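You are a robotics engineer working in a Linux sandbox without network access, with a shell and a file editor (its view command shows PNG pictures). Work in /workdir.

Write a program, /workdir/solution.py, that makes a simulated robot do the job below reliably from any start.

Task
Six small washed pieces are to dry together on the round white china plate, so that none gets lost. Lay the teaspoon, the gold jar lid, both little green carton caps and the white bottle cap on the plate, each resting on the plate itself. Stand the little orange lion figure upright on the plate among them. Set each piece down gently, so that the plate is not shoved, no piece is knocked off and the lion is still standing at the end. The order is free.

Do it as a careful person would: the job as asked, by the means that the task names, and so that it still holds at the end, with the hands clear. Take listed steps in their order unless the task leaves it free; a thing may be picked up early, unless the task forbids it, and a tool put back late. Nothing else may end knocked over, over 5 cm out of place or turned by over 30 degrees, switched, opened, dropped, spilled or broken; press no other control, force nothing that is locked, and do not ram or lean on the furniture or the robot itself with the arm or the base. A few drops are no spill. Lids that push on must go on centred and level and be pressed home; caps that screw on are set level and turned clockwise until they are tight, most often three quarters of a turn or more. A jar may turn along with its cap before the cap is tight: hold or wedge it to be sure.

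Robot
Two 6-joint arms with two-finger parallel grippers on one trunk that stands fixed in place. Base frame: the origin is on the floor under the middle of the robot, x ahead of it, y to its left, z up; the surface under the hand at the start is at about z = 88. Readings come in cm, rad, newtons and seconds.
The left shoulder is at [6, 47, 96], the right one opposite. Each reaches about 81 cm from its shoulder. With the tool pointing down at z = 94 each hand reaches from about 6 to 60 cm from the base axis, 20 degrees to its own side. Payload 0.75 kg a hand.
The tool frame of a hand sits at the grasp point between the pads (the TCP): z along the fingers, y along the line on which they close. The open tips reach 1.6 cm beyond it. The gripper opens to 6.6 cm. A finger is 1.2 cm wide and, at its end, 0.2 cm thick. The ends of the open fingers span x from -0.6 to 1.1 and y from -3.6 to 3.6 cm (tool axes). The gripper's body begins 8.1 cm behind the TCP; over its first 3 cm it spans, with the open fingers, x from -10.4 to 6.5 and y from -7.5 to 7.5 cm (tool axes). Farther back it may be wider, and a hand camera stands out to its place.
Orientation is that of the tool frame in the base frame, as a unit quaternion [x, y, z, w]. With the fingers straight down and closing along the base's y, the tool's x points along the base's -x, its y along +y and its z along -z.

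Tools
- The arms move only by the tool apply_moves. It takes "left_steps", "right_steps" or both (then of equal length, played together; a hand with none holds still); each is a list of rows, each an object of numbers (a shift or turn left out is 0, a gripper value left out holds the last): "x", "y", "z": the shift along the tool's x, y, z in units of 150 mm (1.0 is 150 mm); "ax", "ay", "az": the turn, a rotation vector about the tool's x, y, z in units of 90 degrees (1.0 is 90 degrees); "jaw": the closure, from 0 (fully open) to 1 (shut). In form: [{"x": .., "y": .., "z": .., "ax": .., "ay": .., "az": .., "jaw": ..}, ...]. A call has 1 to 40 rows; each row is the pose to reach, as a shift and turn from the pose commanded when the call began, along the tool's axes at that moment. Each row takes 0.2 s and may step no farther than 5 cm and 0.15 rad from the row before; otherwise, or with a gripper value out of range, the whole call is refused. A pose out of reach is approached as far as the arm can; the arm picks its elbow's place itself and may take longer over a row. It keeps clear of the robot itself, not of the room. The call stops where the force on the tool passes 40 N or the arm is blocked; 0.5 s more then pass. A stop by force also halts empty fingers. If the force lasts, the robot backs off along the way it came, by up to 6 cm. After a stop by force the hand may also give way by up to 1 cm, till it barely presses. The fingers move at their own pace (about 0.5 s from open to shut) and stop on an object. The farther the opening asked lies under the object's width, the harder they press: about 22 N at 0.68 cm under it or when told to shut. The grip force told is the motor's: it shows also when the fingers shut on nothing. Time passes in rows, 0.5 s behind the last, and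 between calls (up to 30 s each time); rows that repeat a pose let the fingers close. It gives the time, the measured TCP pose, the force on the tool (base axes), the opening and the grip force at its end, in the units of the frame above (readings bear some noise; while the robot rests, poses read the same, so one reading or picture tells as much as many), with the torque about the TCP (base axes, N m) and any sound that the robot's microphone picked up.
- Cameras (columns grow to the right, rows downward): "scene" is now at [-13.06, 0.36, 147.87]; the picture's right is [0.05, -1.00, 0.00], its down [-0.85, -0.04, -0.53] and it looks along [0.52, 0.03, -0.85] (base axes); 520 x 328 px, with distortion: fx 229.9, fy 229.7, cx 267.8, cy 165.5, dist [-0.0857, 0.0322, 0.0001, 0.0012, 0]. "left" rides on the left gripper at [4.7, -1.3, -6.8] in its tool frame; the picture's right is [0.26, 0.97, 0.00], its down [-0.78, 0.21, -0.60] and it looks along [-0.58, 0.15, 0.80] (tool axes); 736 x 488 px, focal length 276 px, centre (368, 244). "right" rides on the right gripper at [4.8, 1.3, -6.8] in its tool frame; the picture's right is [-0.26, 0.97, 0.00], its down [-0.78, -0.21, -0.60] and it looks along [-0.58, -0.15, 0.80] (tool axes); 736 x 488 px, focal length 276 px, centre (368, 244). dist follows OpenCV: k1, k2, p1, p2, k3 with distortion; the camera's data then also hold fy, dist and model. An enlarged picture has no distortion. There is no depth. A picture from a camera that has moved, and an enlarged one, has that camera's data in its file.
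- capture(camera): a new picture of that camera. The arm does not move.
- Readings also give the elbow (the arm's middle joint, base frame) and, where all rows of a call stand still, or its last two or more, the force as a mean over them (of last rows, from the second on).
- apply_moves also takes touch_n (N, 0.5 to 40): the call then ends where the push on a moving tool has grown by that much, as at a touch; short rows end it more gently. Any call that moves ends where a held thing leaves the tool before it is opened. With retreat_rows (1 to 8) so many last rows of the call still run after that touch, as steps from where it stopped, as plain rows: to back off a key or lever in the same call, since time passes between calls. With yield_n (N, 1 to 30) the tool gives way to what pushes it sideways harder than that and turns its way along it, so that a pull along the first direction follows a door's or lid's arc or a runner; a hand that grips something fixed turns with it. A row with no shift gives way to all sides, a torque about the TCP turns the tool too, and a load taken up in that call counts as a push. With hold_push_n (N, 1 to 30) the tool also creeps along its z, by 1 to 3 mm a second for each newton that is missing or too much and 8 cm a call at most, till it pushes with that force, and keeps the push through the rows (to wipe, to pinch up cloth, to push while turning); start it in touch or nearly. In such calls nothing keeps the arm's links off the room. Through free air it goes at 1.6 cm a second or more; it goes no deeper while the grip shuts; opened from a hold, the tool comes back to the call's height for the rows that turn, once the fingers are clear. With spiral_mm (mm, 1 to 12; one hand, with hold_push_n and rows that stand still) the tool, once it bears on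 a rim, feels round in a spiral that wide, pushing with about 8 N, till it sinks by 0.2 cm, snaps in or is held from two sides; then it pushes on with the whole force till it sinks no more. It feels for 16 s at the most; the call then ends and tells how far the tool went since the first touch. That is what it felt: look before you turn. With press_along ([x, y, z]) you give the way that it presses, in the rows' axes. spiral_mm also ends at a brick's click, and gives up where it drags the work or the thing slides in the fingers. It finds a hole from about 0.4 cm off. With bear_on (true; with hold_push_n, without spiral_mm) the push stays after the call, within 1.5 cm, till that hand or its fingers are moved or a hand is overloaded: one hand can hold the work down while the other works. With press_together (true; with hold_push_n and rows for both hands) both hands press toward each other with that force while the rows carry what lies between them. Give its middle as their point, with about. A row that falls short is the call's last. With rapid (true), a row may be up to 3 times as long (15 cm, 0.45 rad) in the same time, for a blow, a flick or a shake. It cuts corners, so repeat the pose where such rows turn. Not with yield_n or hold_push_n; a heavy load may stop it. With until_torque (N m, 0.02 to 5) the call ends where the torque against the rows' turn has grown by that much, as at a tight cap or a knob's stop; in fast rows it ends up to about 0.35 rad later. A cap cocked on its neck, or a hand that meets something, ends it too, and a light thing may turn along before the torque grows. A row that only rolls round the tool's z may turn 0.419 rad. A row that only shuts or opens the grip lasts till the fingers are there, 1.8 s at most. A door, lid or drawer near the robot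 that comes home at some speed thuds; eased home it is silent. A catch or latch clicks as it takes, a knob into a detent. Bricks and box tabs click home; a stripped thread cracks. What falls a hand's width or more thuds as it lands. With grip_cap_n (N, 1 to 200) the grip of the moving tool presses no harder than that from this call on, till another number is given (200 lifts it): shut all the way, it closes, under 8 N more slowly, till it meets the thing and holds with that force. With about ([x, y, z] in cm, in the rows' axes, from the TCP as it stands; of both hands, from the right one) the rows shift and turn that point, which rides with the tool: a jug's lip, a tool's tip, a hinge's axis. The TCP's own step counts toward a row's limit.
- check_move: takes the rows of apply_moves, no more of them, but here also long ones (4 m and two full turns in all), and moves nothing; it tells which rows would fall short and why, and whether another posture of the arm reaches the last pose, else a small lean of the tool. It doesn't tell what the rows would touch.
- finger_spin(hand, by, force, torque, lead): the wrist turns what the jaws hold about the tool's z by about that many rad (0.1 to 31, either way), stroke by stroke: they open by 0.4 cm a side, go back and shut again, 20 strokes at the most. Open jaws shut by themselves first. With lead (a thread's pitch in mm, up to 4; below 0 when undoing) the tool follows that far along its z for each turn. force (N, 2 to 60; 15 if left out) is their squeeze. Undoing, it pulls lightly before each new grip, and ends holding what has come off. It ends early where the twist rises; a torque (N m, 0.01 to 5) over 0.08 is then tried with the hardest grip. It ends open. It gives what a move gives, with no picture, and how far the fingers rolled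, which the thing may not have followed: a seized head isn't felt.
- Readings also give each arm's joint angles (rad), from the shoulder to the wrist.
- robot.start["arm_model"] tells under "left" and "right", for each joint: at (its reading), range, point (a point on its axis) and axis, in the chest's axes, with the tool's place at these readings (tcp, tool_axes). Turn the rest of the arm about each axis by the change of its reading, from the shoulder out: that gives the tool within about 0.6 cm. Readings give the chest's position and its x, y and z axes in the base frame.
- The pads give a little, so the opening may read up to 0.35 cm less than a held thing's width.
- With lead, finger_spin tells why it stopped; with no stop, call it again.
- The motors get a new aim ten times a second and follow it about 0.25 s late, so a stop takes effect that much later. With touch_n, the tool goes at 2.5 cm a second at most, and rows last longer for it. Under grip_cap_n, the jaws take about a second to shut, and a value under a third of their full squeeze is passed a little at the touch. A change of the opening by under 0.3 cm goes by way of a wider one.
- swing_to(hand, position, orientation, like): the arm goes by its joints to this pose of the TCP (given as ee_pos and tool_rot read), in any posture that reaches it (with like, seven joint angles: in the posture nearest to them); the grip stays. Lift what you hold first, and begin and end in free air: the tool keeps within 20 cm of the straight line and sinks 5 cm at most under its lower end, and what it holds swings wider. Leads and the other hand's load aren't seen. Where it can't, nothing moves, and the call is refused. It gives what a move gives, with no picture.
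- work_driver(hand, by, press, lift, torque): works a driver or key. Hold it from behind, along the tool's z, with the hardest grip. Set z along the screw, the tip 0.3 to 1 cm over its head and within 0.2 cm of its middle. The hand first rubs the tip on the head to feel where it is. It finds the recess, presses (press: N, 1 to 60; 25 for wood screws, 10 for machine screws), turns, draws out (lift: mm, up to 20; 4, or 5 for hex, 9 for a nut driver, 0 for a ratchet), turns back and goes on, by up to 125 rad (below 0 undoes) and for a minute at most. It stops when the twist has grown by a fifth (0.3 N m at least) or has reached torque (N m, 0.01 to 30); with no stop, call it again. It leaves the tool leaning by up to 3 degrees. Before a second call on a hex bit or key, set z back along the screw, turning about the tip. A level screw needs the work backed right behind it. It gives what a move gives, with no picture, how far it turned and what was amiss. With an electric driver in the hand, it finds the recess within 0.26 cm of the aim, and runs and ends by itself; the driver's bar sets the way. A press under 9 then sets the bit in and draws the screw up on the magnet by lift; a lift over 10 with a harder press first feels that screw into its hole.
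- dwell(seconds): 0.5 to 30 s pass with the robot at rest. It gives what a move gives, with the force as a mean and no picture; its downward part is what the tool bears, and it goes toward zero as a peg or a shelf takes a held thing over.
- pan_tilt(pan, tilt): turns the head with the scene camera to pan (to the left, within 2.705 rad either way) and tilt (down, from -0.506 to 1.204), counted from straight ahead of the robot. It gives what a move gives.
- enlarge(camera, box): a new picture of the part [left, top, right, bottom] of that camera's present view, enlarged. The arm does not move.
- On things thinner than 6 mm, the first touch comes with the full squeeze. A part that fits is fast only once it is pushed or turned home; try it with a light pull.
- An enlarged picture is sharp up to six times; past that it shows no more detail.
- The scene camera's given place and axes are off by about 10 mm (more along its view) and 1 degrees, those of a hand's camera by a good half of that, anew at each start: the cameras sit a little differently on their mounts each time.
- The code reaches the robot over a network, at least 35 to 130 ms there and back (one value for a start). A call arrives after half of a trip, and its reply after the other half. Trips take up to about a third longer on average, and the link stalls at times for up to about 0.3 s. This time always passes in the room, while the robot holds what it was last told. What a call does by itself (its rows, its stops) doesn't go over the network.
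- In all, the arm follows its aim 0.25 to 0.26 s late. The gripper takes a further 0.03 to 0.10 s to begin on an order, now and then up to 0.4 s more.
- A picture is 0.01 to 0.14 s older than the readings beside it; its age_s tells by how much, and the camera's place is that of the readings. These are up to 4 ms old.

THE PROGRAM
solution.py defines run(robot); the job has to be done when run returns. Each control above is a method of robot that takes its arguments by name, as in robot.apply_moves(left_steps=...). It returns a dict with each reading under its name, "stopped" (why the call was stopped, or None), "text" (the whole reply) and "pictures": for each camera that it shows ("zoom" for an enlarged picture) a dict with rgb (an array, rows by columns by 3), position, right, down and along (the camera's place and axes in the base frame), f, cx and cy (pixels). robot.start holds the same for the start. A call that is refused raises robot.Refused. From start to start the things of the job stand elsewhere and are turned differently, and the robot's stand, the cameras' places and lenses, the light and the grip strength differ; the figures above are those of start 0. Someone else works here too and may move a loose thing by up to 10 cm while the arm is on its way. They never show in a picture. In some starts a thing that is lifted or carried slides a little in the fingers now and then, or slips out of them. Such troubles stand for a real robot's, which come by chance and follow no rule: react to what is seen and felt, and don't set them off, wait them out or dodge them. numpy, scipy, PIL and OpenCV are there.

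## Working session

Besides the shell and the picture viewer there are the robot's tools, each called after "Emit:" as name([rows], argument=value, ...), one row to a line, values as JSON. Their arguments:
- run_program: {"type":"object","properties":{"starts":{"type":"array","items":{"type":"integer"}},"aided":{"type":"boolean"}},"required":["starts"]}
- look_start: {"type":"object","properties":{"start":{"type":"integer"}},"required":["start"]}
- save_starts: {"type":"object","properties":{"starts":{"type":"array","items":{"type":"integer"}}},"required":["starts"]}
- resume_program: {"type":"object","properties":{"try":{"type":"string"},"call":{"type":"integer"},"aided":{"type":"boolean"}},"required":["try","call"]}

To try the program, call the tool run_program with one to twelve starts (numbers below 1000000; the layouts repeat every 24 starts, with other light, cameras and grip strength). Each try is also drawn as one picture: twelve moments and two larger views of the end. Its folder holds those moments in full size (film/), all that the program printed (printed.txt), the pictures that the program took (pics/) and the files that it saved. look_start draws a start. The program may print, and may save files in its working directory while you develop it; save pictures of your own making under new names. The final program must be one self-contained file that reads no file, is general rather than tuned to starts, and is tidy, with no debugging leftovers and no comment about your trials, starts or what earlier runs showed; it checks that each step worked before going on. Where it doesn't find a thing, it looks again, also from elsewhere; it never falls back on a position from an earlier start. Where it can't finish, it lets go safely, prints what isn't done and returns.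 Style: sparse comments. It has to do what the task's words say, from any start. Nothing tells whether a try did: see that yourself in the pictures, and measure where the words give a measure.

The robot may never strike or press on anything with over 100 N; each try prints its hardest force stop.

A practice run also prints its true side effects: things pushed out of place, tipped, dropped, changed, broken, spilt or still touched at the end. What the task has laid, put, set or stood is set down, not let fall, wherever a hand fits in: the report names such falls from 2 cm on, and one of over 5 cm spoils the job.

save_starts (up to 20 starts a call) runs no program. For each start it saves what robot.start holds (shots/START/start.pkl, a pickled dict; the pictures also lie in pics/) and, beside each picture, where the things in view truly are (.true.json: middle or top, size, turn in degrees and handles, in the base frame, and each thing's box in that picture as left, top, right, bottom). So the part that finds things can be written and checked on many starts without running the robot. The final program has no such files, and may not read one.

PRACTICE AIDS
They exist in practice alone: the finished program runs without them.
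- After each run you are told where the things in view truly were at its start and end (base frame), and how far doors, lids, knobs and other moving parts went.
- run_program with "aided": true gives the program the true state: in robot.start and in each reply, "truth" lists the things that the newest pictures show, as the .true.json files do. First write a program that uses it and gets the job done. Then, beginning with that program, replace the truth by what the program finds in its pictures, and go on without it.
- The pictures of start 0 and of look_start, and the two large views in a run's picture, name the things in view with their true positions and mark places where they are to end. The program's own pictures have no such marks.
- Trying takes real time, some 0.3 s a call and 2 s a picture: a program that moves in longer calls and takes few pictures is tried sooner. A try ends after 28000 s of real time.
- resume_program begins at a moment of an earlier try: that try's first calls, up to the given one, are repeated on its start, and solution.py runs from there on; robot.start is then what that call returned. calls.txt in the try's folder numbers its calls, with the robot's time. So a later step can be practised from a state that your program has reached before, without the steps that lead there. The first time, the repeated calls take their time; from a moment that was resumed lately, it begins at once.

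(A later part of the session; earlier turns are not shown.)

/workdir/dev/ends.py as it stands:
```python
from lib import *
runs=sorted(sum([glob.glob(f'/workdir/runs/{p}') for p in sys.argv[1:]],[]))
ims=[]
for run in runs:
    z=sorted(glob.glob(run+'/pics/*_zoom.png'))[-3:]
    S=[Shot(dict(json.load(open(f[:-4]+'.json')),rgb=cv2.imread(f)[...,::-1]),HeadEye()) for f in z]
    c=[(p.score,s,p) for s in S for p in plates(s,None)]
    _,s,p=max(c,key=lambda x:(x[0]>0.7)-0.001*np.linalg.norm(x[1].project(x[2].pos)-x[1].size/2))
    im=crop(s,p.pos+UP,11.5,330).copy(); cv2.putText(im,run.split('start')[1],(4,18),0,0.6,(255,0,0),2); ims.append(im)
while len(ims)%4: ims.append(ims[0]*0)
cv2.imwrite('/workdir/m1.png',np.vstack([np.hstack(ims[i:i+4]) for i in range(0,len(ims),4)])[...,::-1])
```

Emit:
run_program(starts=[200,201,202,203,204,205,206,207,208,209,210,211])

```text
start 200: the program ran to its end; ended at 368 s after 213 calls; force stops 0; side effects: none; picture: runs/030_start200/film.png
truly, at the start (base frame, cm): teaspoon middle [35.9, -29.2, 88.7], turned 116.0 degrees; side plate middle [47.3, 5.4, 89.0], turned 67.0 degrees; lid middle [50.0, -17.0, 88.7], turned -90.0 degrees; lid middle [39.0, 21.0, 88.5], turned -90.0 degrees; lid middle [40.0, -15.0, 88.5], turned -90.0 degrees; washing-up liquid cap middle [30.0, 17.0, 88.9], turned -90.0 degrees; lion straw topper middle [48.8, 29.9, 90.0], turned -122.0 degrees; top linen unit drawer middle [42.1, 9.1, 77.2], slid to 0.0 (shut 0.0, open 38.5); spray bottle trigger middle [65.0, -13.3, 110.5], turned to -0.0 degrees (shut 0.0, open 20.0); spray bottle middle [65.0, -17.0, 101.5], turned -90.0 degrees; heater power button middle [45.4, -26.3, 144.0], slid to -0.0 (shut 0.0,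 open 0.4); kitchen roll middle [65.0, 31.0, 99.5], turned -90.0 degrees
truly, at the end (base frame, cm): teaspoon middle [47.4, 9.6, 89.7], turned -1.0 degrees; side plate middle [47.3, 5.4, 89.0], turned 67.0 degrees; lid middle [44.9, 4.2, 89.3], turned -71.0 degrees; lid middle [40.4, 6.7, 89.5], turned -68.0 degrees; lid middle [45.5, -1.5, 89.6], turned -66.0 degrees; washing-up liquid cap middle [49.7, 0.0, 89.8], turned -53.0 degrees; lion straw topper middle [51.3, 4.7, 90.6], turned -162.0 degrees; kitchen roll middle [65.0, 31.0, 99.5], turned -90.0 degrees; pure water lever middle [64.0, -47.7, 93.0], turned to 0.0 degrees (shut 0.0, open 80.0)
truly, parts that move: top linen unit drawer slides from 0 (shut) to 385 (open) mm: 0 at the start, 0 to 0 on the way, 0 at the end; spray bottle trigger turns from 0 (shut) to 20 (open) degrees: -0 at the start, -0 to -0 on the way, -0 at the end; heater power button slides from 0 (shut) to 4 (open) mm: -0 at the start, -0 to -0 on the way, -0 at the end; heater temperature dial turns from -45 (shut) to 45 (open) degrees: 0 at the start, 0 to 0 on the way, 0 at the end; pure water lever turns from 0 (shut) to 80 (open) degrees: 0 at the start, 0 to 0 on the way, 0 at the end; second linen unit drawer slides from 0 (shut) to 385 (open) mm: 0 at the start, 0 to 0 on the way, 0 at the end; filtered water lever turns from 0 (shut) to 80 (open) degrees: 0 at the start, 0 to 0 on the way, 0 at the end
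All six pieces are on the plate, and the lion stands.

start 201: the program ran to its end; ended at 328 s after 194 calls; force stops 0; side effects: none; picture: runs/030_start201/film.png
truly, at the start (base frame, cm): teaspoon middle [38.7, -20.8, 88.7], turned 158.0 degrees; side plate middle [40.7, 5.2, 89.0], turned 99.0 degrees; lid middle [50.0, -12.0, 88.7], turned -90.0 degrees; lid middle [39.0, 26.0, 88.5], turned -90.0 degrees; lid middle [40.0, -10.0, 88.5], turned -90.0 degrees; washing-up liquid cap middle [30.0, 22.0, 88.9], turned -90.0 degrees; lion straw topper middle [37.3, 34.7, 90.0], turned -29.0 degrees; top linen unit drawer middle [42.1, 14.1, 77.2], slid to 0.0 (shut 0.0, open 38.5); spray bottle middle [65.0, -12.0, 101.5], turned -90.0 degrees; kitchen roll middle [65.0, 36.0, 99.5], turned -90.0 degrees
truly, at the end (base frame, cm): teaspoon middle [38.5, 6.6, 89.4], turned -137.0 degrees; side plate middle [40.7, 5.2, 89.0], turned 99.0 degrees; lid middle [40.0, 0.3, 89.6], turned -75.0 degrees; lid middle [38.7, 11.2, 89.4], turned -123.0 degrees; lid middle [35.2, 8.2, 89.4], turned -59.0 degrees; washing-up liquid cap middle [45.8, 2.1, 89.8], turned -58.0 degrees; lion straw topper middle [44.5, 6.7, 90.6], turned -54.0 degrees; heater temperature dial middle [44.8, -36.5, 143.0], turned to 0.0 degrees (shut -45.0, open 45.0); kitchen roll middle [65.0, 36.0, 99.5], turned -90.0 degrees; pure water lever middle [64.0, -42.7, 93.0], turned to 0.0 degrees (shut 0.0, open 80.0); pink hand towel middle [26.5, -58.5, 72.3], its own corners [[24.6, -48.9, 59.8], [25.5, -68.4, 59.8], [27.6, -67.9, 65.1], [27.8, -48.6, 65.2]], 8% lying open
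truly, parts that move: top linen unit drawer slides from 0 (shut) to 385 (open) mm: 0 at the start, 0 to 0 on the way, 0 at the end; filtered water lever turns from 0 (shut) to 80 (open) degrees: 0 at the start, 0 to 0 on the way, 0 at the end; heater temperature dial turns from -45 (shut) to 45 (open) degrees: 0 at the start, 0 to 0 on the way, 0 at the end; pure water lever turns from 0 (shut) to 80 (open) degrees: 0 at the start, 0 to 0 on the way, 0 at the end; tap spout turns from -35 (shut) to 75 (open) degrees: 0 at the start, 0 to 0 on the way, 0 at the end; spray bottle trigger turns from 0 (shut) to 20 (open) degrees: -0 at the start, -0 to -0 on the way, -0 at the end; second linen unit drawer slides from 0 (shut) to 385 (open) mm: 0 at the start, 0 to 0 on the way, 0 at the end
All six pieces are on the plate, and the lion stands.

start 202: the program ran to its end; ended at 350 s after 198 calls; force stops 0; side effects: none; picture: runs/030_start202/film.png
truly, at the start (base frame, cm): teaspoon middle [35.6, -16.5, 88.7], turned -73.0 degrees; side plate middle [54.7, 2.2, 89.0], turned 95.0 degrees; lid middle [55.0, -17.0, 88.7], turned -90.0 degrees; lid middle [44.0, 21.0, 88.5], turned -90.0 degrees; lid middle [45.0, -15.0, 88.5], turned -90.0 degrees; washing-up liquid cap middle [35.0, 17.0, 88.9], turned -90.0 degrees; lion straw topper middle [51.5, 22.5, 90.0], turned 99.0 degrees; top linen unit drawer middle [47.1, 9.1, 77.2], slid to 0.0 (shut 0.0, open 38.5); kitchen roll middle [70.0, 31.0, 99.5], turned -90.0 degrees; spray bottle trigger middle [70.0, -13.3, 110.5], turned to -0.0 degrees (shut 0.0, open 20.0); spray bottle middle [70.0, -17.0, 101.5], turned -90.0 degrees
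truly, at the end (base frame, cm): teaspoon middle [56.2, 6.1, 89.6], turned -32.0 degrees; side plate middle [54.7, 2.2, 89.0], turned 95.0 degrees; lid middle [54.6, -3.3, 89.8], turned -62.0 degrees; lid middle [49.1, 1.5, 89.2], turned -68.0 degrees; lid middle [49.4, -2.3, 89.5], turned -101.0 degrees; washing-up liquid cap middle [49.6, 5.9, 89.8], turned -72.0 degrees; lion straw topper middle [53.5, 2.9, 90.6], turned 102.0 degrees; heater temperature dial middle [49.8, -41.5, 143.0], turned to 0.0 degrees (shut -45.0, open 45.0)
truly, parts that move: top linen unit drawer slides from 0 (shut) to 385 (open) mm: 0 at the start, 0 to 0 on the way, 0 at the end; spray bottle trigger turns from 0 (shut) to 20 (open) degrees: -0 at the start, -0 to -0 on the way, -0 at the end; heater temperature dial turns from -45 (shut) to 45 (open) degrees: 0 at the start, 0 to 0 on the way, 0 at the end; second linen unit drawer slides from 0 (shut) to 385 (open) mm: 0 at the start, 0 to 0 on the way, 0 at the end; pure water lever turns from 0 (shut) to 80 (open) degrees: 0 at the start, 0 to 0 on the way, 0 at the end; filtered water lever turns from 0 (shut) to 80 (open) degrees: 0 at the start, 0 to 0 on the way, 0 at the end; third linen unit drawer slides from 0 (shut) to 385 (open) mm: 0 at the start, 0 to 0 on the way, 0 at the end
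All six pieces are on the plate, and the lion stands.

start 203: the program ran to its end; ended at 387 s after 226 calls; force stops 0; side effects: none; picture: runs/030_start203/film.png
truly, at the start (base frame, cm): teaspoon middle [36.8, -22.8, 88.7], turned -36.0 degrees; side plate middle [54.6, 10.0, 89.0], turned -66.0 degrees; lid middle [50.0, -12.0, 88.7], turned -90.0 degrees; lid middle [39.0, 26.0, 88.5], turned -90.0 degrees; lid middle [40.0, -10.0, 88.5], turned -90.0 degrees; washing-up liquid cap middle [30.0, 22.0, 88.9], turned -90.0 degrees; lion straw topper middle [45.4, 37.6, 90.0], turned 134.0 degrees; top linen unit drawer middle [42.1, 14.1, 77.2], slid to 0.0 (shut 0.0, open 38.5); kitchen roll middle [65.0, 36.0, 99.5], turned -90.0 degrees; spray bottle trigger middle [65.0, -8.3, 110.5], turned to -0.0 degrees (shut 0.0, open 20.0); spray bottle middle [65.0, -12.0, 101.5], turned -90.0 degrees
truly, at the end (base frame, cm): teaspoon middle [57.5, 12.9, 89.7], turned 127.0 degrees; side plate middle [54.6, 10.0, 89.0], turned -66.0 degrees; lid middle [50.9, 5.5, 89.8], turned -78.0 degrees; lid middle [50.6, 14.8, 89.4], turned -25.0 degrees; lid middle [49.3, 10.9, 89.2], turned -35.0 degrees; washing-up liquid cap middle [53.9, 11.2, 89.5], turned -98.0 degrees; lion straw topper middle [57.1, 6.8, 90.6], turned 126.0 degrees; kitchen roll middle [65.0, 36.0, 99.5], turned -90.0 degrees; pure water lever middle [64.0, -42.8, 93.0], turned to 0.0 degrees (shut 0.0, open 80.0); pink hand towel middle [26.5, -58.5, 72.3], its own corners [[24.6, -48.9, 59.8], [25.4, -68.4, 59.8], [27.6, -67.9, 65.1], [27.7, -48.6, 65.2]], 8% lying open
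truly, parts that move: top linen unit drawer slides from 0 (shut) to 385 (open) mm: 0 at the start, 0 to 0 on the way, 0 at the end; spray bottle trigger turns from 0 (shut) to 20 (open) degrees: -0 at the start, -0 to -0 on the way, -0 at the end; tap spout turns from -35 (shut) to 75 (open) degrees: 0 at the start, 0 to 0 on the way, 0 at the end; pure water lever turns from 0 (shut) to 80 (open) degrees: 0 at the start, 0 to 0 on the way, 0 at the end; filtered water lever turns from 0 (shut) to 80 (open) degrees: 0 at the start, 0 to 0 on the way, 0 at the end; second linen unit drawer slides from 0 (shut) to 385 (open) mm: 0 at the start, 0 to 0 on the way, 0 at the end
All six pieces are on the plate, and the lion stands.

start 204: the program ran to its end; ended at 329 s after 189 calls; force stops 0; side effects: none; picture: runs/030_start204/film.png
truly, at the start (base frame, cm): teaspoon middle [32.9, -24.9, 88.7], turned 53.0 degrees; side plate middle [46.9, 0.5, 89.0], turned -5.0 degrees; lid middle [50.0, -17.0, 88.7], turned -90.0 degrees; lid middle [39.0, 21.0, 88.5], turned -90.0 degrees; lid middle [40.0, -15.0, 88.5], turned -90.0 degrees; washing-up liquid cap middle [30.0, 17.0, 88.9], turned -90.0 degrees; lion straw topper middle [38.0, 27.0, 90.0], turned -85.0 degrees; top linen unit drawer middle [42.1, 9.1, 77.2], slid to 0.0 (shut 0.0, open 38.5); kitchen roll middle [65.0, 31.0, 99.5], turned -90.0 degrees; spray bottle middle [65.0, -17.0, 101.5], turned -90.0 degrees
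truly, at the end (base frame, cm): teaspoon middle [43.9, 3.6, 89.7], turned 38.0 degrees; side plate middle [46.9, 0.5, 89.0], turned -5.0 degrees; lid middle [46.7, -4.5, 89.6], turned -61.0 degrees; lid middle [45.9, 1.0, 89.2], turned -84.0 degrees; lid middle [52.2, -1.7, 89.2], turned -106.0 degrees; washing-up liquid cap middle [41.0, -2.8, 89.9], turned -78.0 degrees; lion straw topper middle [50.5, 2.5, 90.6], turned -81.0 degrees; kitchen roll middle [65.0, 31.0, 99.5], turned -90.0 degrees; pure water lever middle [64.0, -47.8, 93.0], turned to 0.0 degrees (shut 0.0, open 80.0)
truly, parts that move: top linen unit drawer slides from 0 (shut) to 385 (open) mm: 0 at the start, 0 to 0 on the way, 0 at the end; pure water lever turns from 0 (shut) to 80 (open) degrees: 0 at the start, 0 to 0 on the way, 0 at the end; spray bottle trigger turns from 0 (shut) to 20 (open) degrees: -0 at the start, -0 to -0 on the way, -0 at the end; second linen unit drawer slides from 0 (shut) to 385 (open) mm: 0 at the start, 0 to 0 on the way, 0 at the end; filtered water lever turns from 0 (shut) to 80 (open) degrees: 0 at the start, 0 to 0 on the way, 0 at the end
All six pieces are on the plate, and the lion stands.

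start 205: the program ran to its end; ended at 344 s after 190 calls; force stops 0; side effects: none; picture: runs/030_start205/film.png
truly, at the start (base frame, cm): teaspoon middle [42.2, -34.2, 88.7], turned -1.0 degrees; side plate middle [53.5, 2.7, 89.0], turned -169.0 degrees; lid middle [50.0, -22.0, 88.7], turned -90.0 degrees; lid middle [39.0, 16.0, 88.5], turned -90.0 degrees; lid middle [40.0, -20.0, 88.5], turned -90.0 degrees; washing-up liquid cap middle [30.0, 12.0, 88.9], turned -90.0 degrees; lion straw topper middle [35.5, 10.5, 90.0], turned -24.0 degrees; spray bottle trigger middle [65.0, -18.3, 110.5], turned to -0.0 degrees (shut 0.0, open 20.0); top linen unit drawer middle [42.1, 4.1, 77.2], slid to 0.0 (shut 0.0, open 38.5); spray bottle middle [65.0, -22.0, 101.5], turned -90.0 degrees; kitchen roll middle [65.0, 26.0, 99.5], turned -90.0 degrees; heater power button middle [45.4, -31.3, 144.0], slid to -0.0 (shut 0.0, open 0.4)
truly, at the end (base frame, cm): teaspoon middle [50.1, 4.4, 89.7], turned 45.0 degrees; side plate middle [53.5, 2.6, 89.0], turned -169.0 degrees; lid middle [50.3, -1.8, 89.7], turned -74.0 degrees; lid middle [58.0, 8.0, 89.5], turned -32.0 degrees; lid middle [55.4, -4.2, 89.6], turned -35.0 degrees; washing-up liquid cap middle [48.7, 7.4, 89.9], turned -79.0 degrees; lion straw topper middle [54.5, 2.7, 90.6], turned -33.0 degrees; heater temperature dial middle [44.8, -46.5, 143.0], turned to 0.0 degrees (shut -45.0, open 45.0); heater power button middle [45.4, -31.3, 144.0], slid to -0.0 (shut 0.0, open 0.4)
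truly, parts that move: spray bottle trigger turns from 0 (shut) to 20 (open) degrees: -0 at the start, -0 to -0 on the way, -0 at the end; top linen unit drawer slides from 0 (shut) to 385 (open) mm: 0 at the start, 0 to 0 on the way, 0 at the end; heater power button slides from 0 (shut) to 4 (open) mm: -0 at the start, -0 to -0 on the way, -0 at the end; heater temperature dial turns from -45 (shut) to 45 (open) degrees: 0 at the start, 0 to 0 on the way, 0 at the end; pure water lever turns from 0 (shut) to 80 (open) degrees: 0 at the start, 0 to 0 on the way, 0 at the end; second linen unit drawer slides from 0 (shut) to 385 (open) mm: 0 at the start, 0 to 0 on the way, 0 at the end; filtered water lever turns from 0 (shut) to 80 (open) degrees: 0 at the start, 0 to 0 on the way, 0 at the end
All six pieces are on the plate, and the lion stands.

start 206: the program ran to its end; ended at 416 s after 236 calls; force stops 0; side effects: none; picture: runs/030_start206/film.png
truly, at the start (base frame, cm): teaspoon middle [32.6, -23.1, 88.7], turned -156.0 degrees; side plate middle [42.4, 5.4, 89.0], turned -91.0 degrees; lid middle [50.0, -12.0, 88.7], turned -90.0 degrees; lid middle [39.0, 26.0, 88.5], turned -90.0 degrees; lid middle [40.0, -10.0, 88.5], turned -90.0 degrees; washing-up liquid cap middle [30.0, 22.0, 88.9], turned -90.0 degrees; lion straw topper middle [51.6, 25.1, 90.0], turned -38.0 degrees; top linen unit drawer middle [42.1, 14.1, 77.2], slid to 0.0 (shut 0.0, open 38.5); kitchen roll middle [65.0, 36.0, 99.5], turned -90.0 degrees; spray bottle trigger middle [65.0, -8.3, 110.5], turned to -0.0 degrees (shut 0.0, open 20.0); spray bottle middle [65.0, -12.0, 101.5], turned -90.0 degrees
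truly, at the end (base frame, cm): teaspoon middle [39.3, 6.6, 89.6], turned -123.0 degrees; side plate middle [42.7, 5.1, 89.0], turned -92.0 degrees; lid middle [41.5, 0.1, 89.7], turned -76.0 degrees; lid middle [47.4, 6.4, 89.2], turned -103.0 degrees; lid middle [47.2, 1.9, 89.2], turned -105.0 degrees; washing-up liquid cap middle [45.2, 10.5, 89.8], turned -70.0 degrees; lion straw topper middle [42.8, 6.1, 90.6], turned -77.0 degrees; kitchen roll middle [65.0, 36.0, 99.5], turned -90.0 degrees; pure water lever middle [64.0, -42.8, 93.0], turned to 0.0 degrees (shut 0.0, open 80.0); pink hand towel middle [26.5, -58.5, 72.3], its own corners [[24.6, -48.9, 59.8], [25.4, -68.4, 59.8], [27.6, -67.9, 65.1], [27.7, -48.6, 65.2]], 8% lying open; filtered water lever middle [64.0, -50.4, 93.0], turned to 0.0 degrees (shut 0.0, open 80.0); tap spout middle [58.4, -70.9, 116.5], turned to 0.0 degrees (shut -35.0, open 75.0)
truly, parts that move: top linen unit drawer slides from 0 (shut) to 385 (open) mm: 0 at the start, 0 to 0 on the way, 0 at the end; spray bottle trigger turns from 0 (shut) to 20 (open) degrees: -0 at the start, -0 to -0 on the way, -0 at the end; pure water lever turns from 0 (shut) to 80 (open) degrees: 0 at the start, 0 to 0 on the way, 0 at the end; filtered water lever turns from 0 (shut) to 80 (open) degrees: 0 at the start, 0 to 0 on the way, 0 at the end; second linen unit drawer slides from 0 (shut) to 385 (open) mm: 0 at the start, 0 to 0 on the way, 0 at the end; tap spout turns from -35 (shut) to 75 (open) degrees: 0 at the start, 0 to 0 on the way, 0 at the end
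the teaspoon has left the fingers
the right arm fell short: stopped in row 2 (right hand): the held thing left the tool; the commanded pose is now the measured one
the right arm fell short: stopped in row 17 (right hand): the held thing left the tool; the commanded pose is now the measured one
All six pieces are on the plate, and the lion stands.

start 207: the program ran to its end; ended at 324 s after 192 calls; force stops 0; side effects: none; picture: runs/030_start207/film.png
truly, at the start (base frame, cm): teaspoon middle [27.7, -28.7, 88.7], turned 97.0 degrees; side plate middle [37.7, 1.4, 89.0], turned -162.0 degrees; lid middle [50.0, -17.0, 88.7], turned -90.0 degrees; lid middle [39.0, 21.0, 88.5], turned -90.0 degrees; lid middle [40.0, -15.0, 88.5], turned -90.0 degrees; washing-up liquid cap middle [30.0, 17.0, 88.9], turned -90.0 degrees; lion straw topper middle [47.0, 25.3, 90.0], turned -53.0 degrees; top linen unit drawer middle [42.1, 9.1, 77.2], slid to 0.0 (shut 0.0, open 38.5); spray bottle trigger middle [65.0, -13.3, 110.5], turned to -0.0 degrees (shut 0.0, open 20.0); spray bottle middle [65.0, -17.0, 101.5], turned -90.0 degrees; kitchen roll middle [65.0, 31.0, 99.5], turned -90.0 degrees
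truly, at the end (base frame, cm): teaspoon middle [33.5, -0.4, 89.8], turned 114.0 degrees; side plate middle [37.7, 1.4, 89.0], turned -162.0 degrees; lid middle [41.4, -2.4, 89.7], turned -107.0 degrees; lid middle [39.5, 6.9, 89.2], turned -154.0 degrees; lid middle [41.9, 3.6, 89.2], turned -43.0 degrees; washing-up liquid cap middle [35.2, 7.2, 89.8], turned -40.0 degrees; lion straw topper middle [36.7, 2.2, 90.6], turned -99.0 degrees; heater temperature dial middle [44.8, -41.5, 143.0], turned to 0.0 degrees (shut -45.0, open 45.0); heater power button middle [45.4, -26.3, 144.0], slid to -0.0 (shut 0.0, open 0.4); kitchen roll middle [65.0, 31.0, 99.5], turned -90.0 degrees
truly, parts that move: top linen unit drawer slides from 0 (shut) to 385 (open) mm: 0 at the start, 0 to 0 on the way, 0 at the end; spray bottle trigger turns from 0 (shut) to 20 (open) degrees: -0 at the start, -0 to -0 on the way, -0 at the end; pure water lever turns from 0 (shut) to 80 (open) degrees: 0 at the start, 0 to 0 on the way, 0 at the end; heater temperature dial turns from -45 (shut) to 45 (open) degrees: 0 at the start, 0 to 0 on the way, 0 at the end; heater power button slides from 0 (shut) to 4 (open) mm: -0 at the start, -0 to -0 on the way, -0 at the end; second linen unit drawer slides from 0 (shut) to 385 (open) mm: 0 at the start, 0 to 0 on the way, 0 at the end; filtered water lever turns from 0 (shut) to 80 (open) degrees: 0 at the start, 0 to 0 on the way, 0 at the end
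All six pieces are on the plate, and the lion stands.

start 208: the program ran to its end; ended at 330 s after 194 calls; force stops 0; side effects: none; picture: runs/030_start208/film.png
truly, at the start (base frame, cm): teaspoon middle [27.4, -27.2, 88.7], turned -96.0 degrees; side plate middle [35.6, 3.1, 89.0], turned -176.0 degrees; lid middle [50.0, -17.0, 88.7], turned -90.0 degrees; lid middle [39.0, 21.0, 88.5], turned -90.0 degrees; lid middle [40.0, -15.0, 88.5], turned -90.0 degrees; washing-up liquid cap middle [30.0, 17.0, 88.9], turned -90.0 degrees; lion straw topper middle [59.1, 11.4, 90.0], turned -20.0 degrees; top linen unit drawer middle [42.1, 9.1, 77.2], slid to 0.0 (shut 0.0, open 38.5); spray bottle trigger middle [65.0, -13.3, 110.5], turned to -0.0 degrees (shut 0.0, open 20.0); spray bottle middle [65.0, -17.0, 101.5], turned -90.0 degrees; kitchen roll middle [65.0, 31.0, 99.5], turned -90.0 degrees
truly, at the end (base frame, cm): teaspoon middle [31.7, 4.2, 89.6], turned -109.0 degrees; side plate middle [35.6, 3.1, 89.0], turned -176.0 degrees; lid middle [35.9, -1.9, 89.6], turned -51.0 degrees; lid middle [39.9, 6.9, 89.2], turned -16.0 degrees; lid middle [36.7, 9.2, 89.4], turned -106.0 degrees; washing-up liquid cap middle [40.5, 2.5, 89.5], turned -143.0 degrees; lion straw topper middle [35.9, 4.4, 90.6], turned -41.0 degrees; heater temperature dial middle [44.8, -41.5, 143.0], turned to 0.0 degrees (shut -45.0, open 45.0); heater power button middle [45.4, -26.3, 144.0], slid to -0.0 (shut 0.0, open 0.4); kitchen roll middle [65.0, 31.0, 99.5], turned -90.0 degrees; pure water lever middle [64.0, -47.8, 93.0], turned to 0.0 degrees (shut 0.0, open 80.0)
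truly, parts that move: top linen unit drawer slides from 0 (shut) to 385 (open) mm: 0 at the start, 0 to 0 on the way, 0 at the end; spray bottle trigger turns from 0 (shut) to 20 (open) degrees: -0 at the start, -0 to -0 on the way, -0 at the end; heater temperature dial turns from -45 (shut) to 45 (open) degrees: 0 at the start, 0 to 0 on the way, 0 at the end; heater power button slides from 0 (shut) to 4 (open) mm: -0 at the start, -0 to -0 on the way, -0 at the end; pure water lever turns from 0 (shut) to 80 (open) degrees: 0 at the start, 0 to 0 on the way, 0 at the end; second linen unit drawer slides from 0 (shut) to 385 (open) mm: 0 at the start, 0 to 0 on the way, 0 at the end; filtered water lever turns from 0 (shut) to 80 (open) degrees: 0 at the start, 0 to 0 on the way, 0 at the end
All six pieces are on the plate, and the lion stands.

start 209: the program ran to its end; ended at 334 s after 191 calls; force stops 0; side effects: none; picture: runs/030_start209/film.png
truly, at the start (base frame, cm): teaspoon middle [41.4, -34.1, 88.7], turned 74.0 degrees; side plate middle [49.5, -6.0, 89.0], turned -4.0 degrees; lid middle [50.0, -22.0, 88.7], turned -90.0 degrees; lid middle [39.0, 16.0, 88.5], turned -90.0 degrees; lid middle [40.0, -20.0, 88.5], turned -90.0 degrees; washing-up liquid cap middle [30.0, 12.0, 88.9], turned -90.0 degrees; lion straw topper middle [57.6, 8.4, 90.0], turned 54.0 degrees; spray bottle trigger middle [65.0, -18.3, 110.5], turned to -0.0 degrees (shut 0.0, open 20.0); top linen unit drawer middle [42.1, 4.1, 77.2], slid to 0.0 (shut 0.0, open 38.5); spray bottle middle [65.0, -22.0, 101.5], turned -90.0 degrees; kitchen roll middle [65.0, 26.0, 99.5], turned -90.0 degrees; heater plug middle [73.8, -27.7, 94.2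], turned -90.0 degrees; pure water lever middle [64.0, -52.7, 93.0], turned to 0.0 degrees (shut 0.0, open 80.0)
truly, at the end (base frame, cm): teaspoon middle [49.7, -5.9, 89.3], turned 51.0 degrees; side plate middle [49.5, -6.0, 89.0], turned -4.0 degrees; lid middle [54.1, -8.2, 89.7], turned -116.0 degrees; lid middle [43.0, -6.1, 89.5], turned -69.0 degrees; lid middle [49.4, -11.7, 89.2], turned -55.0 degrees; washing-up liquid cap middle [49.4, 0.8, 89.9], turned -95.0 degrees; lion straw topper middle [46.7, -3.4, 90.6], turned 57.0 degrees; kitchen roll middle [65.0, 26.0, 99.5], turned -90.0 degrees; pure water lever middle [64.0, -52.7, 93.0], turned to 0.0 degrees (shut 0.0, open 80.0)
truly, parts that move: spray bottle trigger turns from 0 (shut) to 20 (open) degrees: -0 at the start, -0 to -0 on the way, -0 at the end; top linen unit drawer slides from 0 (shut) to 385 (open) mm: 0 at the start, 0 to 0 on the way, 0 at the end; pure water lever turns from 0 (shut) to 80 (open) degrees: 0 at the start, 0 to 0 on the way, 0 at the end; second linen unit drawer slides from 0 (shut) to 385 (open) mm: 0 at the start, 0 to 0 on the way, 0 at the end; filtered water lever turns from 0 (shut) to 80 (open) degrees: 0 at the start, 0 to 0 on the way, 0 at the end
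All six pieces are on the plate, and the lion stands.

start 210: the program ran to its end; ended at 321 s after 193 calls; force stops 0; side effects: none; picture: runs/030_start210/film.png
truly, at the start (base frame, cm): teaspoon middle [31.8, -22.9, 88.7], turned -116.0 degrees; side plate middle [43.1, 3.5, 89.0], turned 4.0 degrees; lid middle [50.0, -17.0, 88.7], turned -90.0 degrees; lid middle [39.0, 21.0, 88.5], turned -90.0 degrees; lid middle [40.0, -15.0, 88.5], turned -90.0 degrees; washing-up liquid cap middle [30.0, 17.0, 88.9], turned -90.0 degrees; lion straw topper middle [59.7, 14.4, 90.0], turned -61.0 degrees; top linen unit drawer middle [42.1, 9.1, 77.2], slid to 0.0 (shut 0.0, open 38.5); spray bottle trigger middle [65.0, -13.3, 110.5], turned to -0.0 degrees (shut 0.0, open 20.0); spray bottle middle [65.0, -17.0, 101.5], turned -90.0 degrees; kitchen roll middle [65.0, 31.0, 99.5], turned -90.0 degrees
truly, at the end (base frame, cm): teaspoon middle [39.4, 6.0, 89.8], turned -127.0 degrees; side plate middle [43.1, 3.5, 89.0], turned 4.0 degrees; lid middle [42.3, -1.4, 89.6], turned -73.0 degrees; lid middle [47.9, 5.0, 89.2], turned -63.0 degrees; lid middle [47.8, 0.9, 89.2], turned -101.0 degrees; washing-up liquid cap middle [45.9, 8.8, 89.8], turned -99.0 degrees; lion straw topper middle [42.9, 4.9, 90.6], turned -44.0 degrees; kitchen roll middle [65.0, 31.0, 99.5], turned -90.0 degrees
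truly, parts that move: top linen unit drawer slides from 0 (shut) to 385 (open) mm: 0 at the start, 0 to 0 on the way, 0 at the end; spray bottle trigger turns from 0 (shut) to 20 (open) degrees: -0 at the start, -0 to -0 on the way, -0 at the end; pure water lever turns from 0 (shut) to 80 (open) degrees: 0 at the start, 0 to 0 on the way, 0 at the end; second linen unit drawer slides from 0 (shut) to 385 (open) mm: 0 at the start, 0 to 0 on the way, 0 at the end; filtered water lever turns from 0 (shut) to 80 (open) degrees: 0 at the start, 0 to 0 on the way, 0 at the end
All six pieces are on the plate, and the lion stands.

start 211: the program ran to its end; ended at 353 s after 210 calls; force stops 0; side effects: none; picture: runs/030_start211/film.png
truly, at the start (base frame, cm): teaspoon middle [31.4, -26.5, 88.7], turned 42.0 degrees; side plate middle [45.0, 3.9, 89.0], turned 1.0 degrees; lid middle [50.0, -17.0, 88.7], turned -90.0 degrees; lid middle [39.0, 21.0, 88.5], turned -90.0 degrees; lid middle [40.0, -15.0, 88.5], turned -90.0 degrees; washing-up liquid cap middle [30.0, 17.0, 88.9], turned -90.0 degrees; lion straw topper middle [36.1, 26.1, 90.0], turned -108.0 degrees; top linen unit drawer middle [42.1, 9.1, 77.2], slid to 0.0 (shut 0.0, open 38.5); spray bottle trigger middle [65.0, -13.3, 110.5], turned to -0.0 degrees (shut 0.0, open 20.0); spray bottle middle [65.0, -17.0, 101.5], turned -90.0 degrees; kitchen roll middle [65.0, 31.0, 99.5], turned -90.0 degrees; heater plug middle [73.8, -22.7, 94.2], turned -90.0 degrees
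truly, at the end (base frame, cm): teaspoon middle [45.9, 2.9, 89.3], turned 39.0 degrees; side plate middle [45.0, 3.9, 89.0], turned 1.0 degrees; lid middle [39.6, 4.5, 89.7], turned -102.0 degrees; lid middle [47.3, -0.6, 89.2], turned -84.0 degrees; lid middle [43.9, -2.9, 89.5], turned -48.0 degrees; washing-up liquid cap middle [51.1, 1.6, 89.9], turned -68.0 degrees; lion straw topper middle [45.2, 7.9, 90.6], turned -66.0 degrees; kitchen roll middle [65.0, 31.0, 99.5], turned -90.0 degrees; pure water lever middle [64.0, -47.8, 93.0], turned to 0.0 degrees (shut 0.0, open 80.0)
truly, parts that move: top linen unit drawer slides from 0 (shut) to 385 (open) mm: 0 at the start, 0 to 0 on the way, 0 at the end; spray bottle trigger turns from 0 (shut) to 20 (open) degrees: -0 at the start, -0 to -0 on the way, -0 at the end; pure water lever turns from 0 (shut) to 80 (open) degrees: 0 at the start, 0 to 0 on the way, 0 at the end; second linen unit drawer slides from 0 (shut) to 385 (open) mm: 0 at the start, 0 to 0 on the way, 0 at the end; filtered water lever turns from 0 (shut) to 80 (open) degrees: 0 at the start, 0 to 0 on the way, 0 at the end
the teaspoon is not seen where it was
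All six pieces are on the plate, and the lion stands.
```

```bash
cd /workdir/dev; export OMP_NUM_THREADS=1 OPENBLAS_NUM_THREADS=1; python ends.py '030_*'; cd ../runs/030_start206; awk '{printf "%s:%s:%s ", $1,$2,substr($4,1,3)}' calls.txt | cut -d' ' -f63-135; ls pics | grep png | tr '\n' ' ' | sed 's/.png//g' | cut -c1-900
```

```text
63:125.7:app 64:125.8:enl 65:125.9:enl 66:126.0:enl 67:126.1:enl 68:130.8:app 69:130.9:cap 70:133.2:app 71:133.3:cap 72:135.0:app 73:136.1:app 74:137.7:app 75:140.0:app 76:140.9:app 77:141.9:app 78:144.1:app 79:148.4:app 80:149.3:swi 81:149.4:enl 82:149.5:enl 83:149.7:enl 84:149.8:enl 85:153.8:app 86:153.9:cap 87:159.4:app 88:159.6:cap 89:164.3:app 90:169.1:app 91:169.2:cap 92:171.5:app 93:171.6:cap 94:173.3:app 95:174.3:app 96:175.9:app 97:178.3:app 98:182.2:app 99:183.3:app 100:185.7:app 101:192.0:app 102:192.9:swi 103:193.0:enl 104:193.1:enl 105:193.2:enl 106:193.4:enl 107:201.5:app 108:201.6:cap 109:207.1:app 110:207.2:cap 111:212.0:app 112:218.4:app 113:218.5:cap 114:220.8:app 115:220.9:cap 116:222.6:app 117:223.7:app 118:225.3:app 119:227.6:app 120:231.5:app 121:231.6:cap 122:231.8:enl 123:233.1:app 124:234.5:app 125:235.5:app 126:236.5:app 127:237.3:app 128:238.6:app 129:241.2:app 130:248.7:app 131:248.8:enl 132:248.9:enl 133:249.1:enl 134:249.2:enl 135:254.0:app
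000_left 000_right 000_scene 004_scene 005_zoom 006_zoom 007_zoom 008_zoom 011_left 013_left 016_left 018_left 021_left 024_left 027_left 031_right 033_right 036_right 038_right 041_right 044_right 047_right 050_zoom 051_zoom 052_zoom 053_zoom 056_right 058_right 066_right 067_zoom 068_right 070_right 080_zoom 081_zoom 082_zoom 083_zoom 085_right 088_right 100_zoom 101_zoom 102_zoom 103_zoom 105_right 108_right 112_right 114_right 126_zoom 127_zoom 128_zoom 129_zoom 131_right 134_right 138_right 140_right 147_right 148_zoom 158_zoom 159_zoom 160_zoom 161_zoom 163_left 165_left 172_left 173_zoom 174_left 176_left 185_zoom 186_zoom 187_zoom 188_zoom 190_right 193_right 199_right 200_zoom 201_right 203_right 211_zoom 212_zoom 213_zoom 214_zoom 216_left 219_left 225_left 226_zoom 236_zoom 237_zoom 238_zoom 239_zoom 241_left 243_left 250_left 251_zoom 252_left 254_left 263_zoom 264_zoom 265_z
```

View /workdir/m1.png

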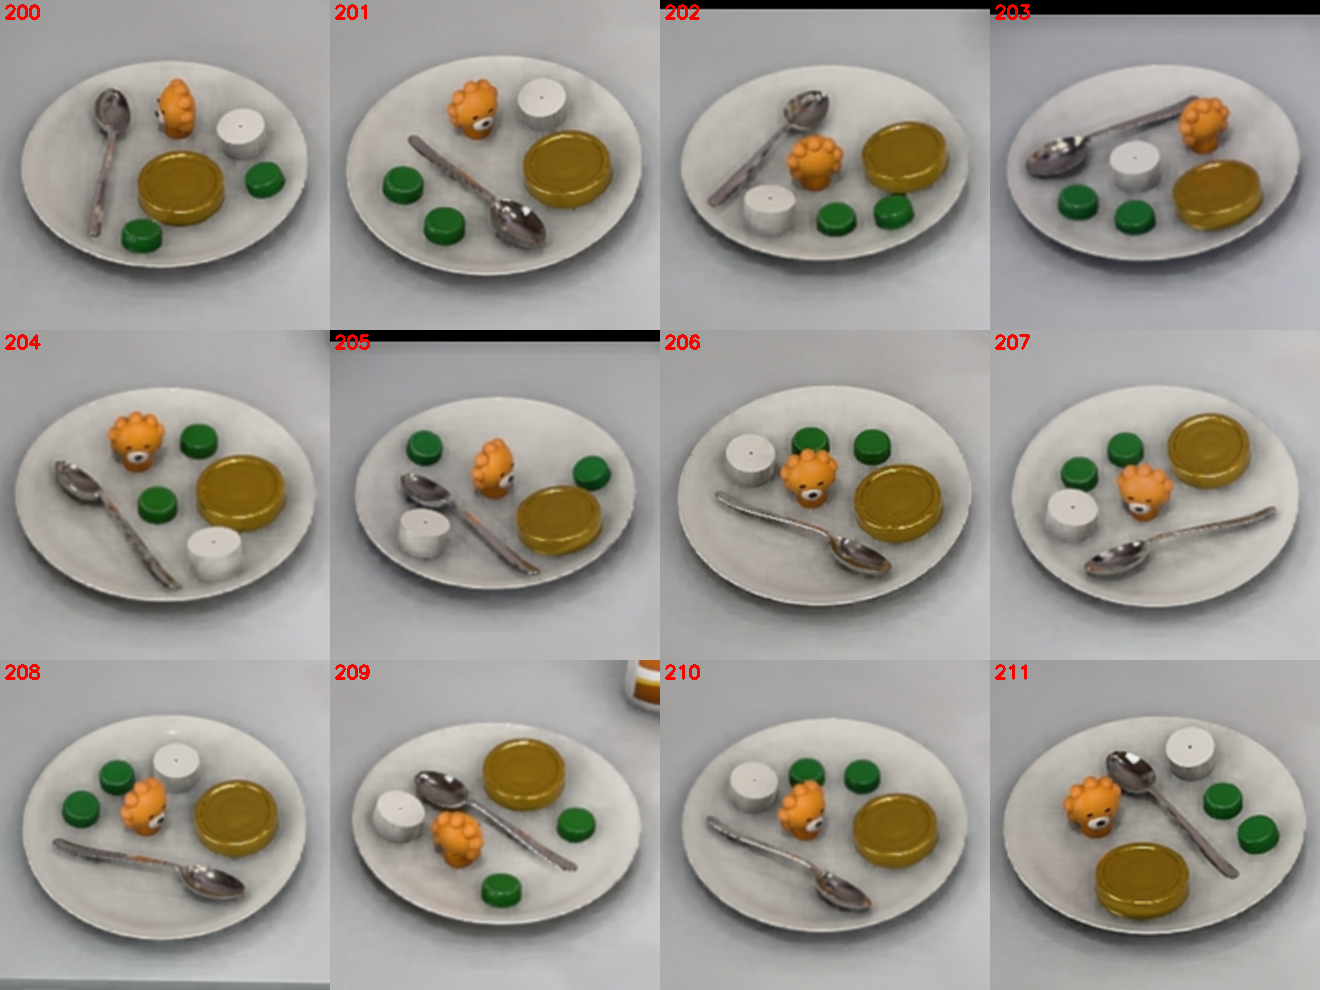

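```bash
cd /workdir; cmp solution.py dev/final_v8.py && echo same; wc -l solution.py; ls runs | tail -15; grep -n "open(\|import \|pickle\|truth" solution.py
```

```text
same
1833 solution.py
029_start1054
029_start1077
029_start1083
030_start200
030_start201
030_start202
030_start203
030_start204
030_start205
030_start206
030_start207
030_start208
030_start209
030_start210
030_start211
6:import itertools
7:from dataclasses import dataclass, field, replace
8:from functools import lru_cache
10:import cv2
11:import numpy as np
12:from scipy.optimize import least_squares
13:from scipy.spatial.transform import Rotation
```

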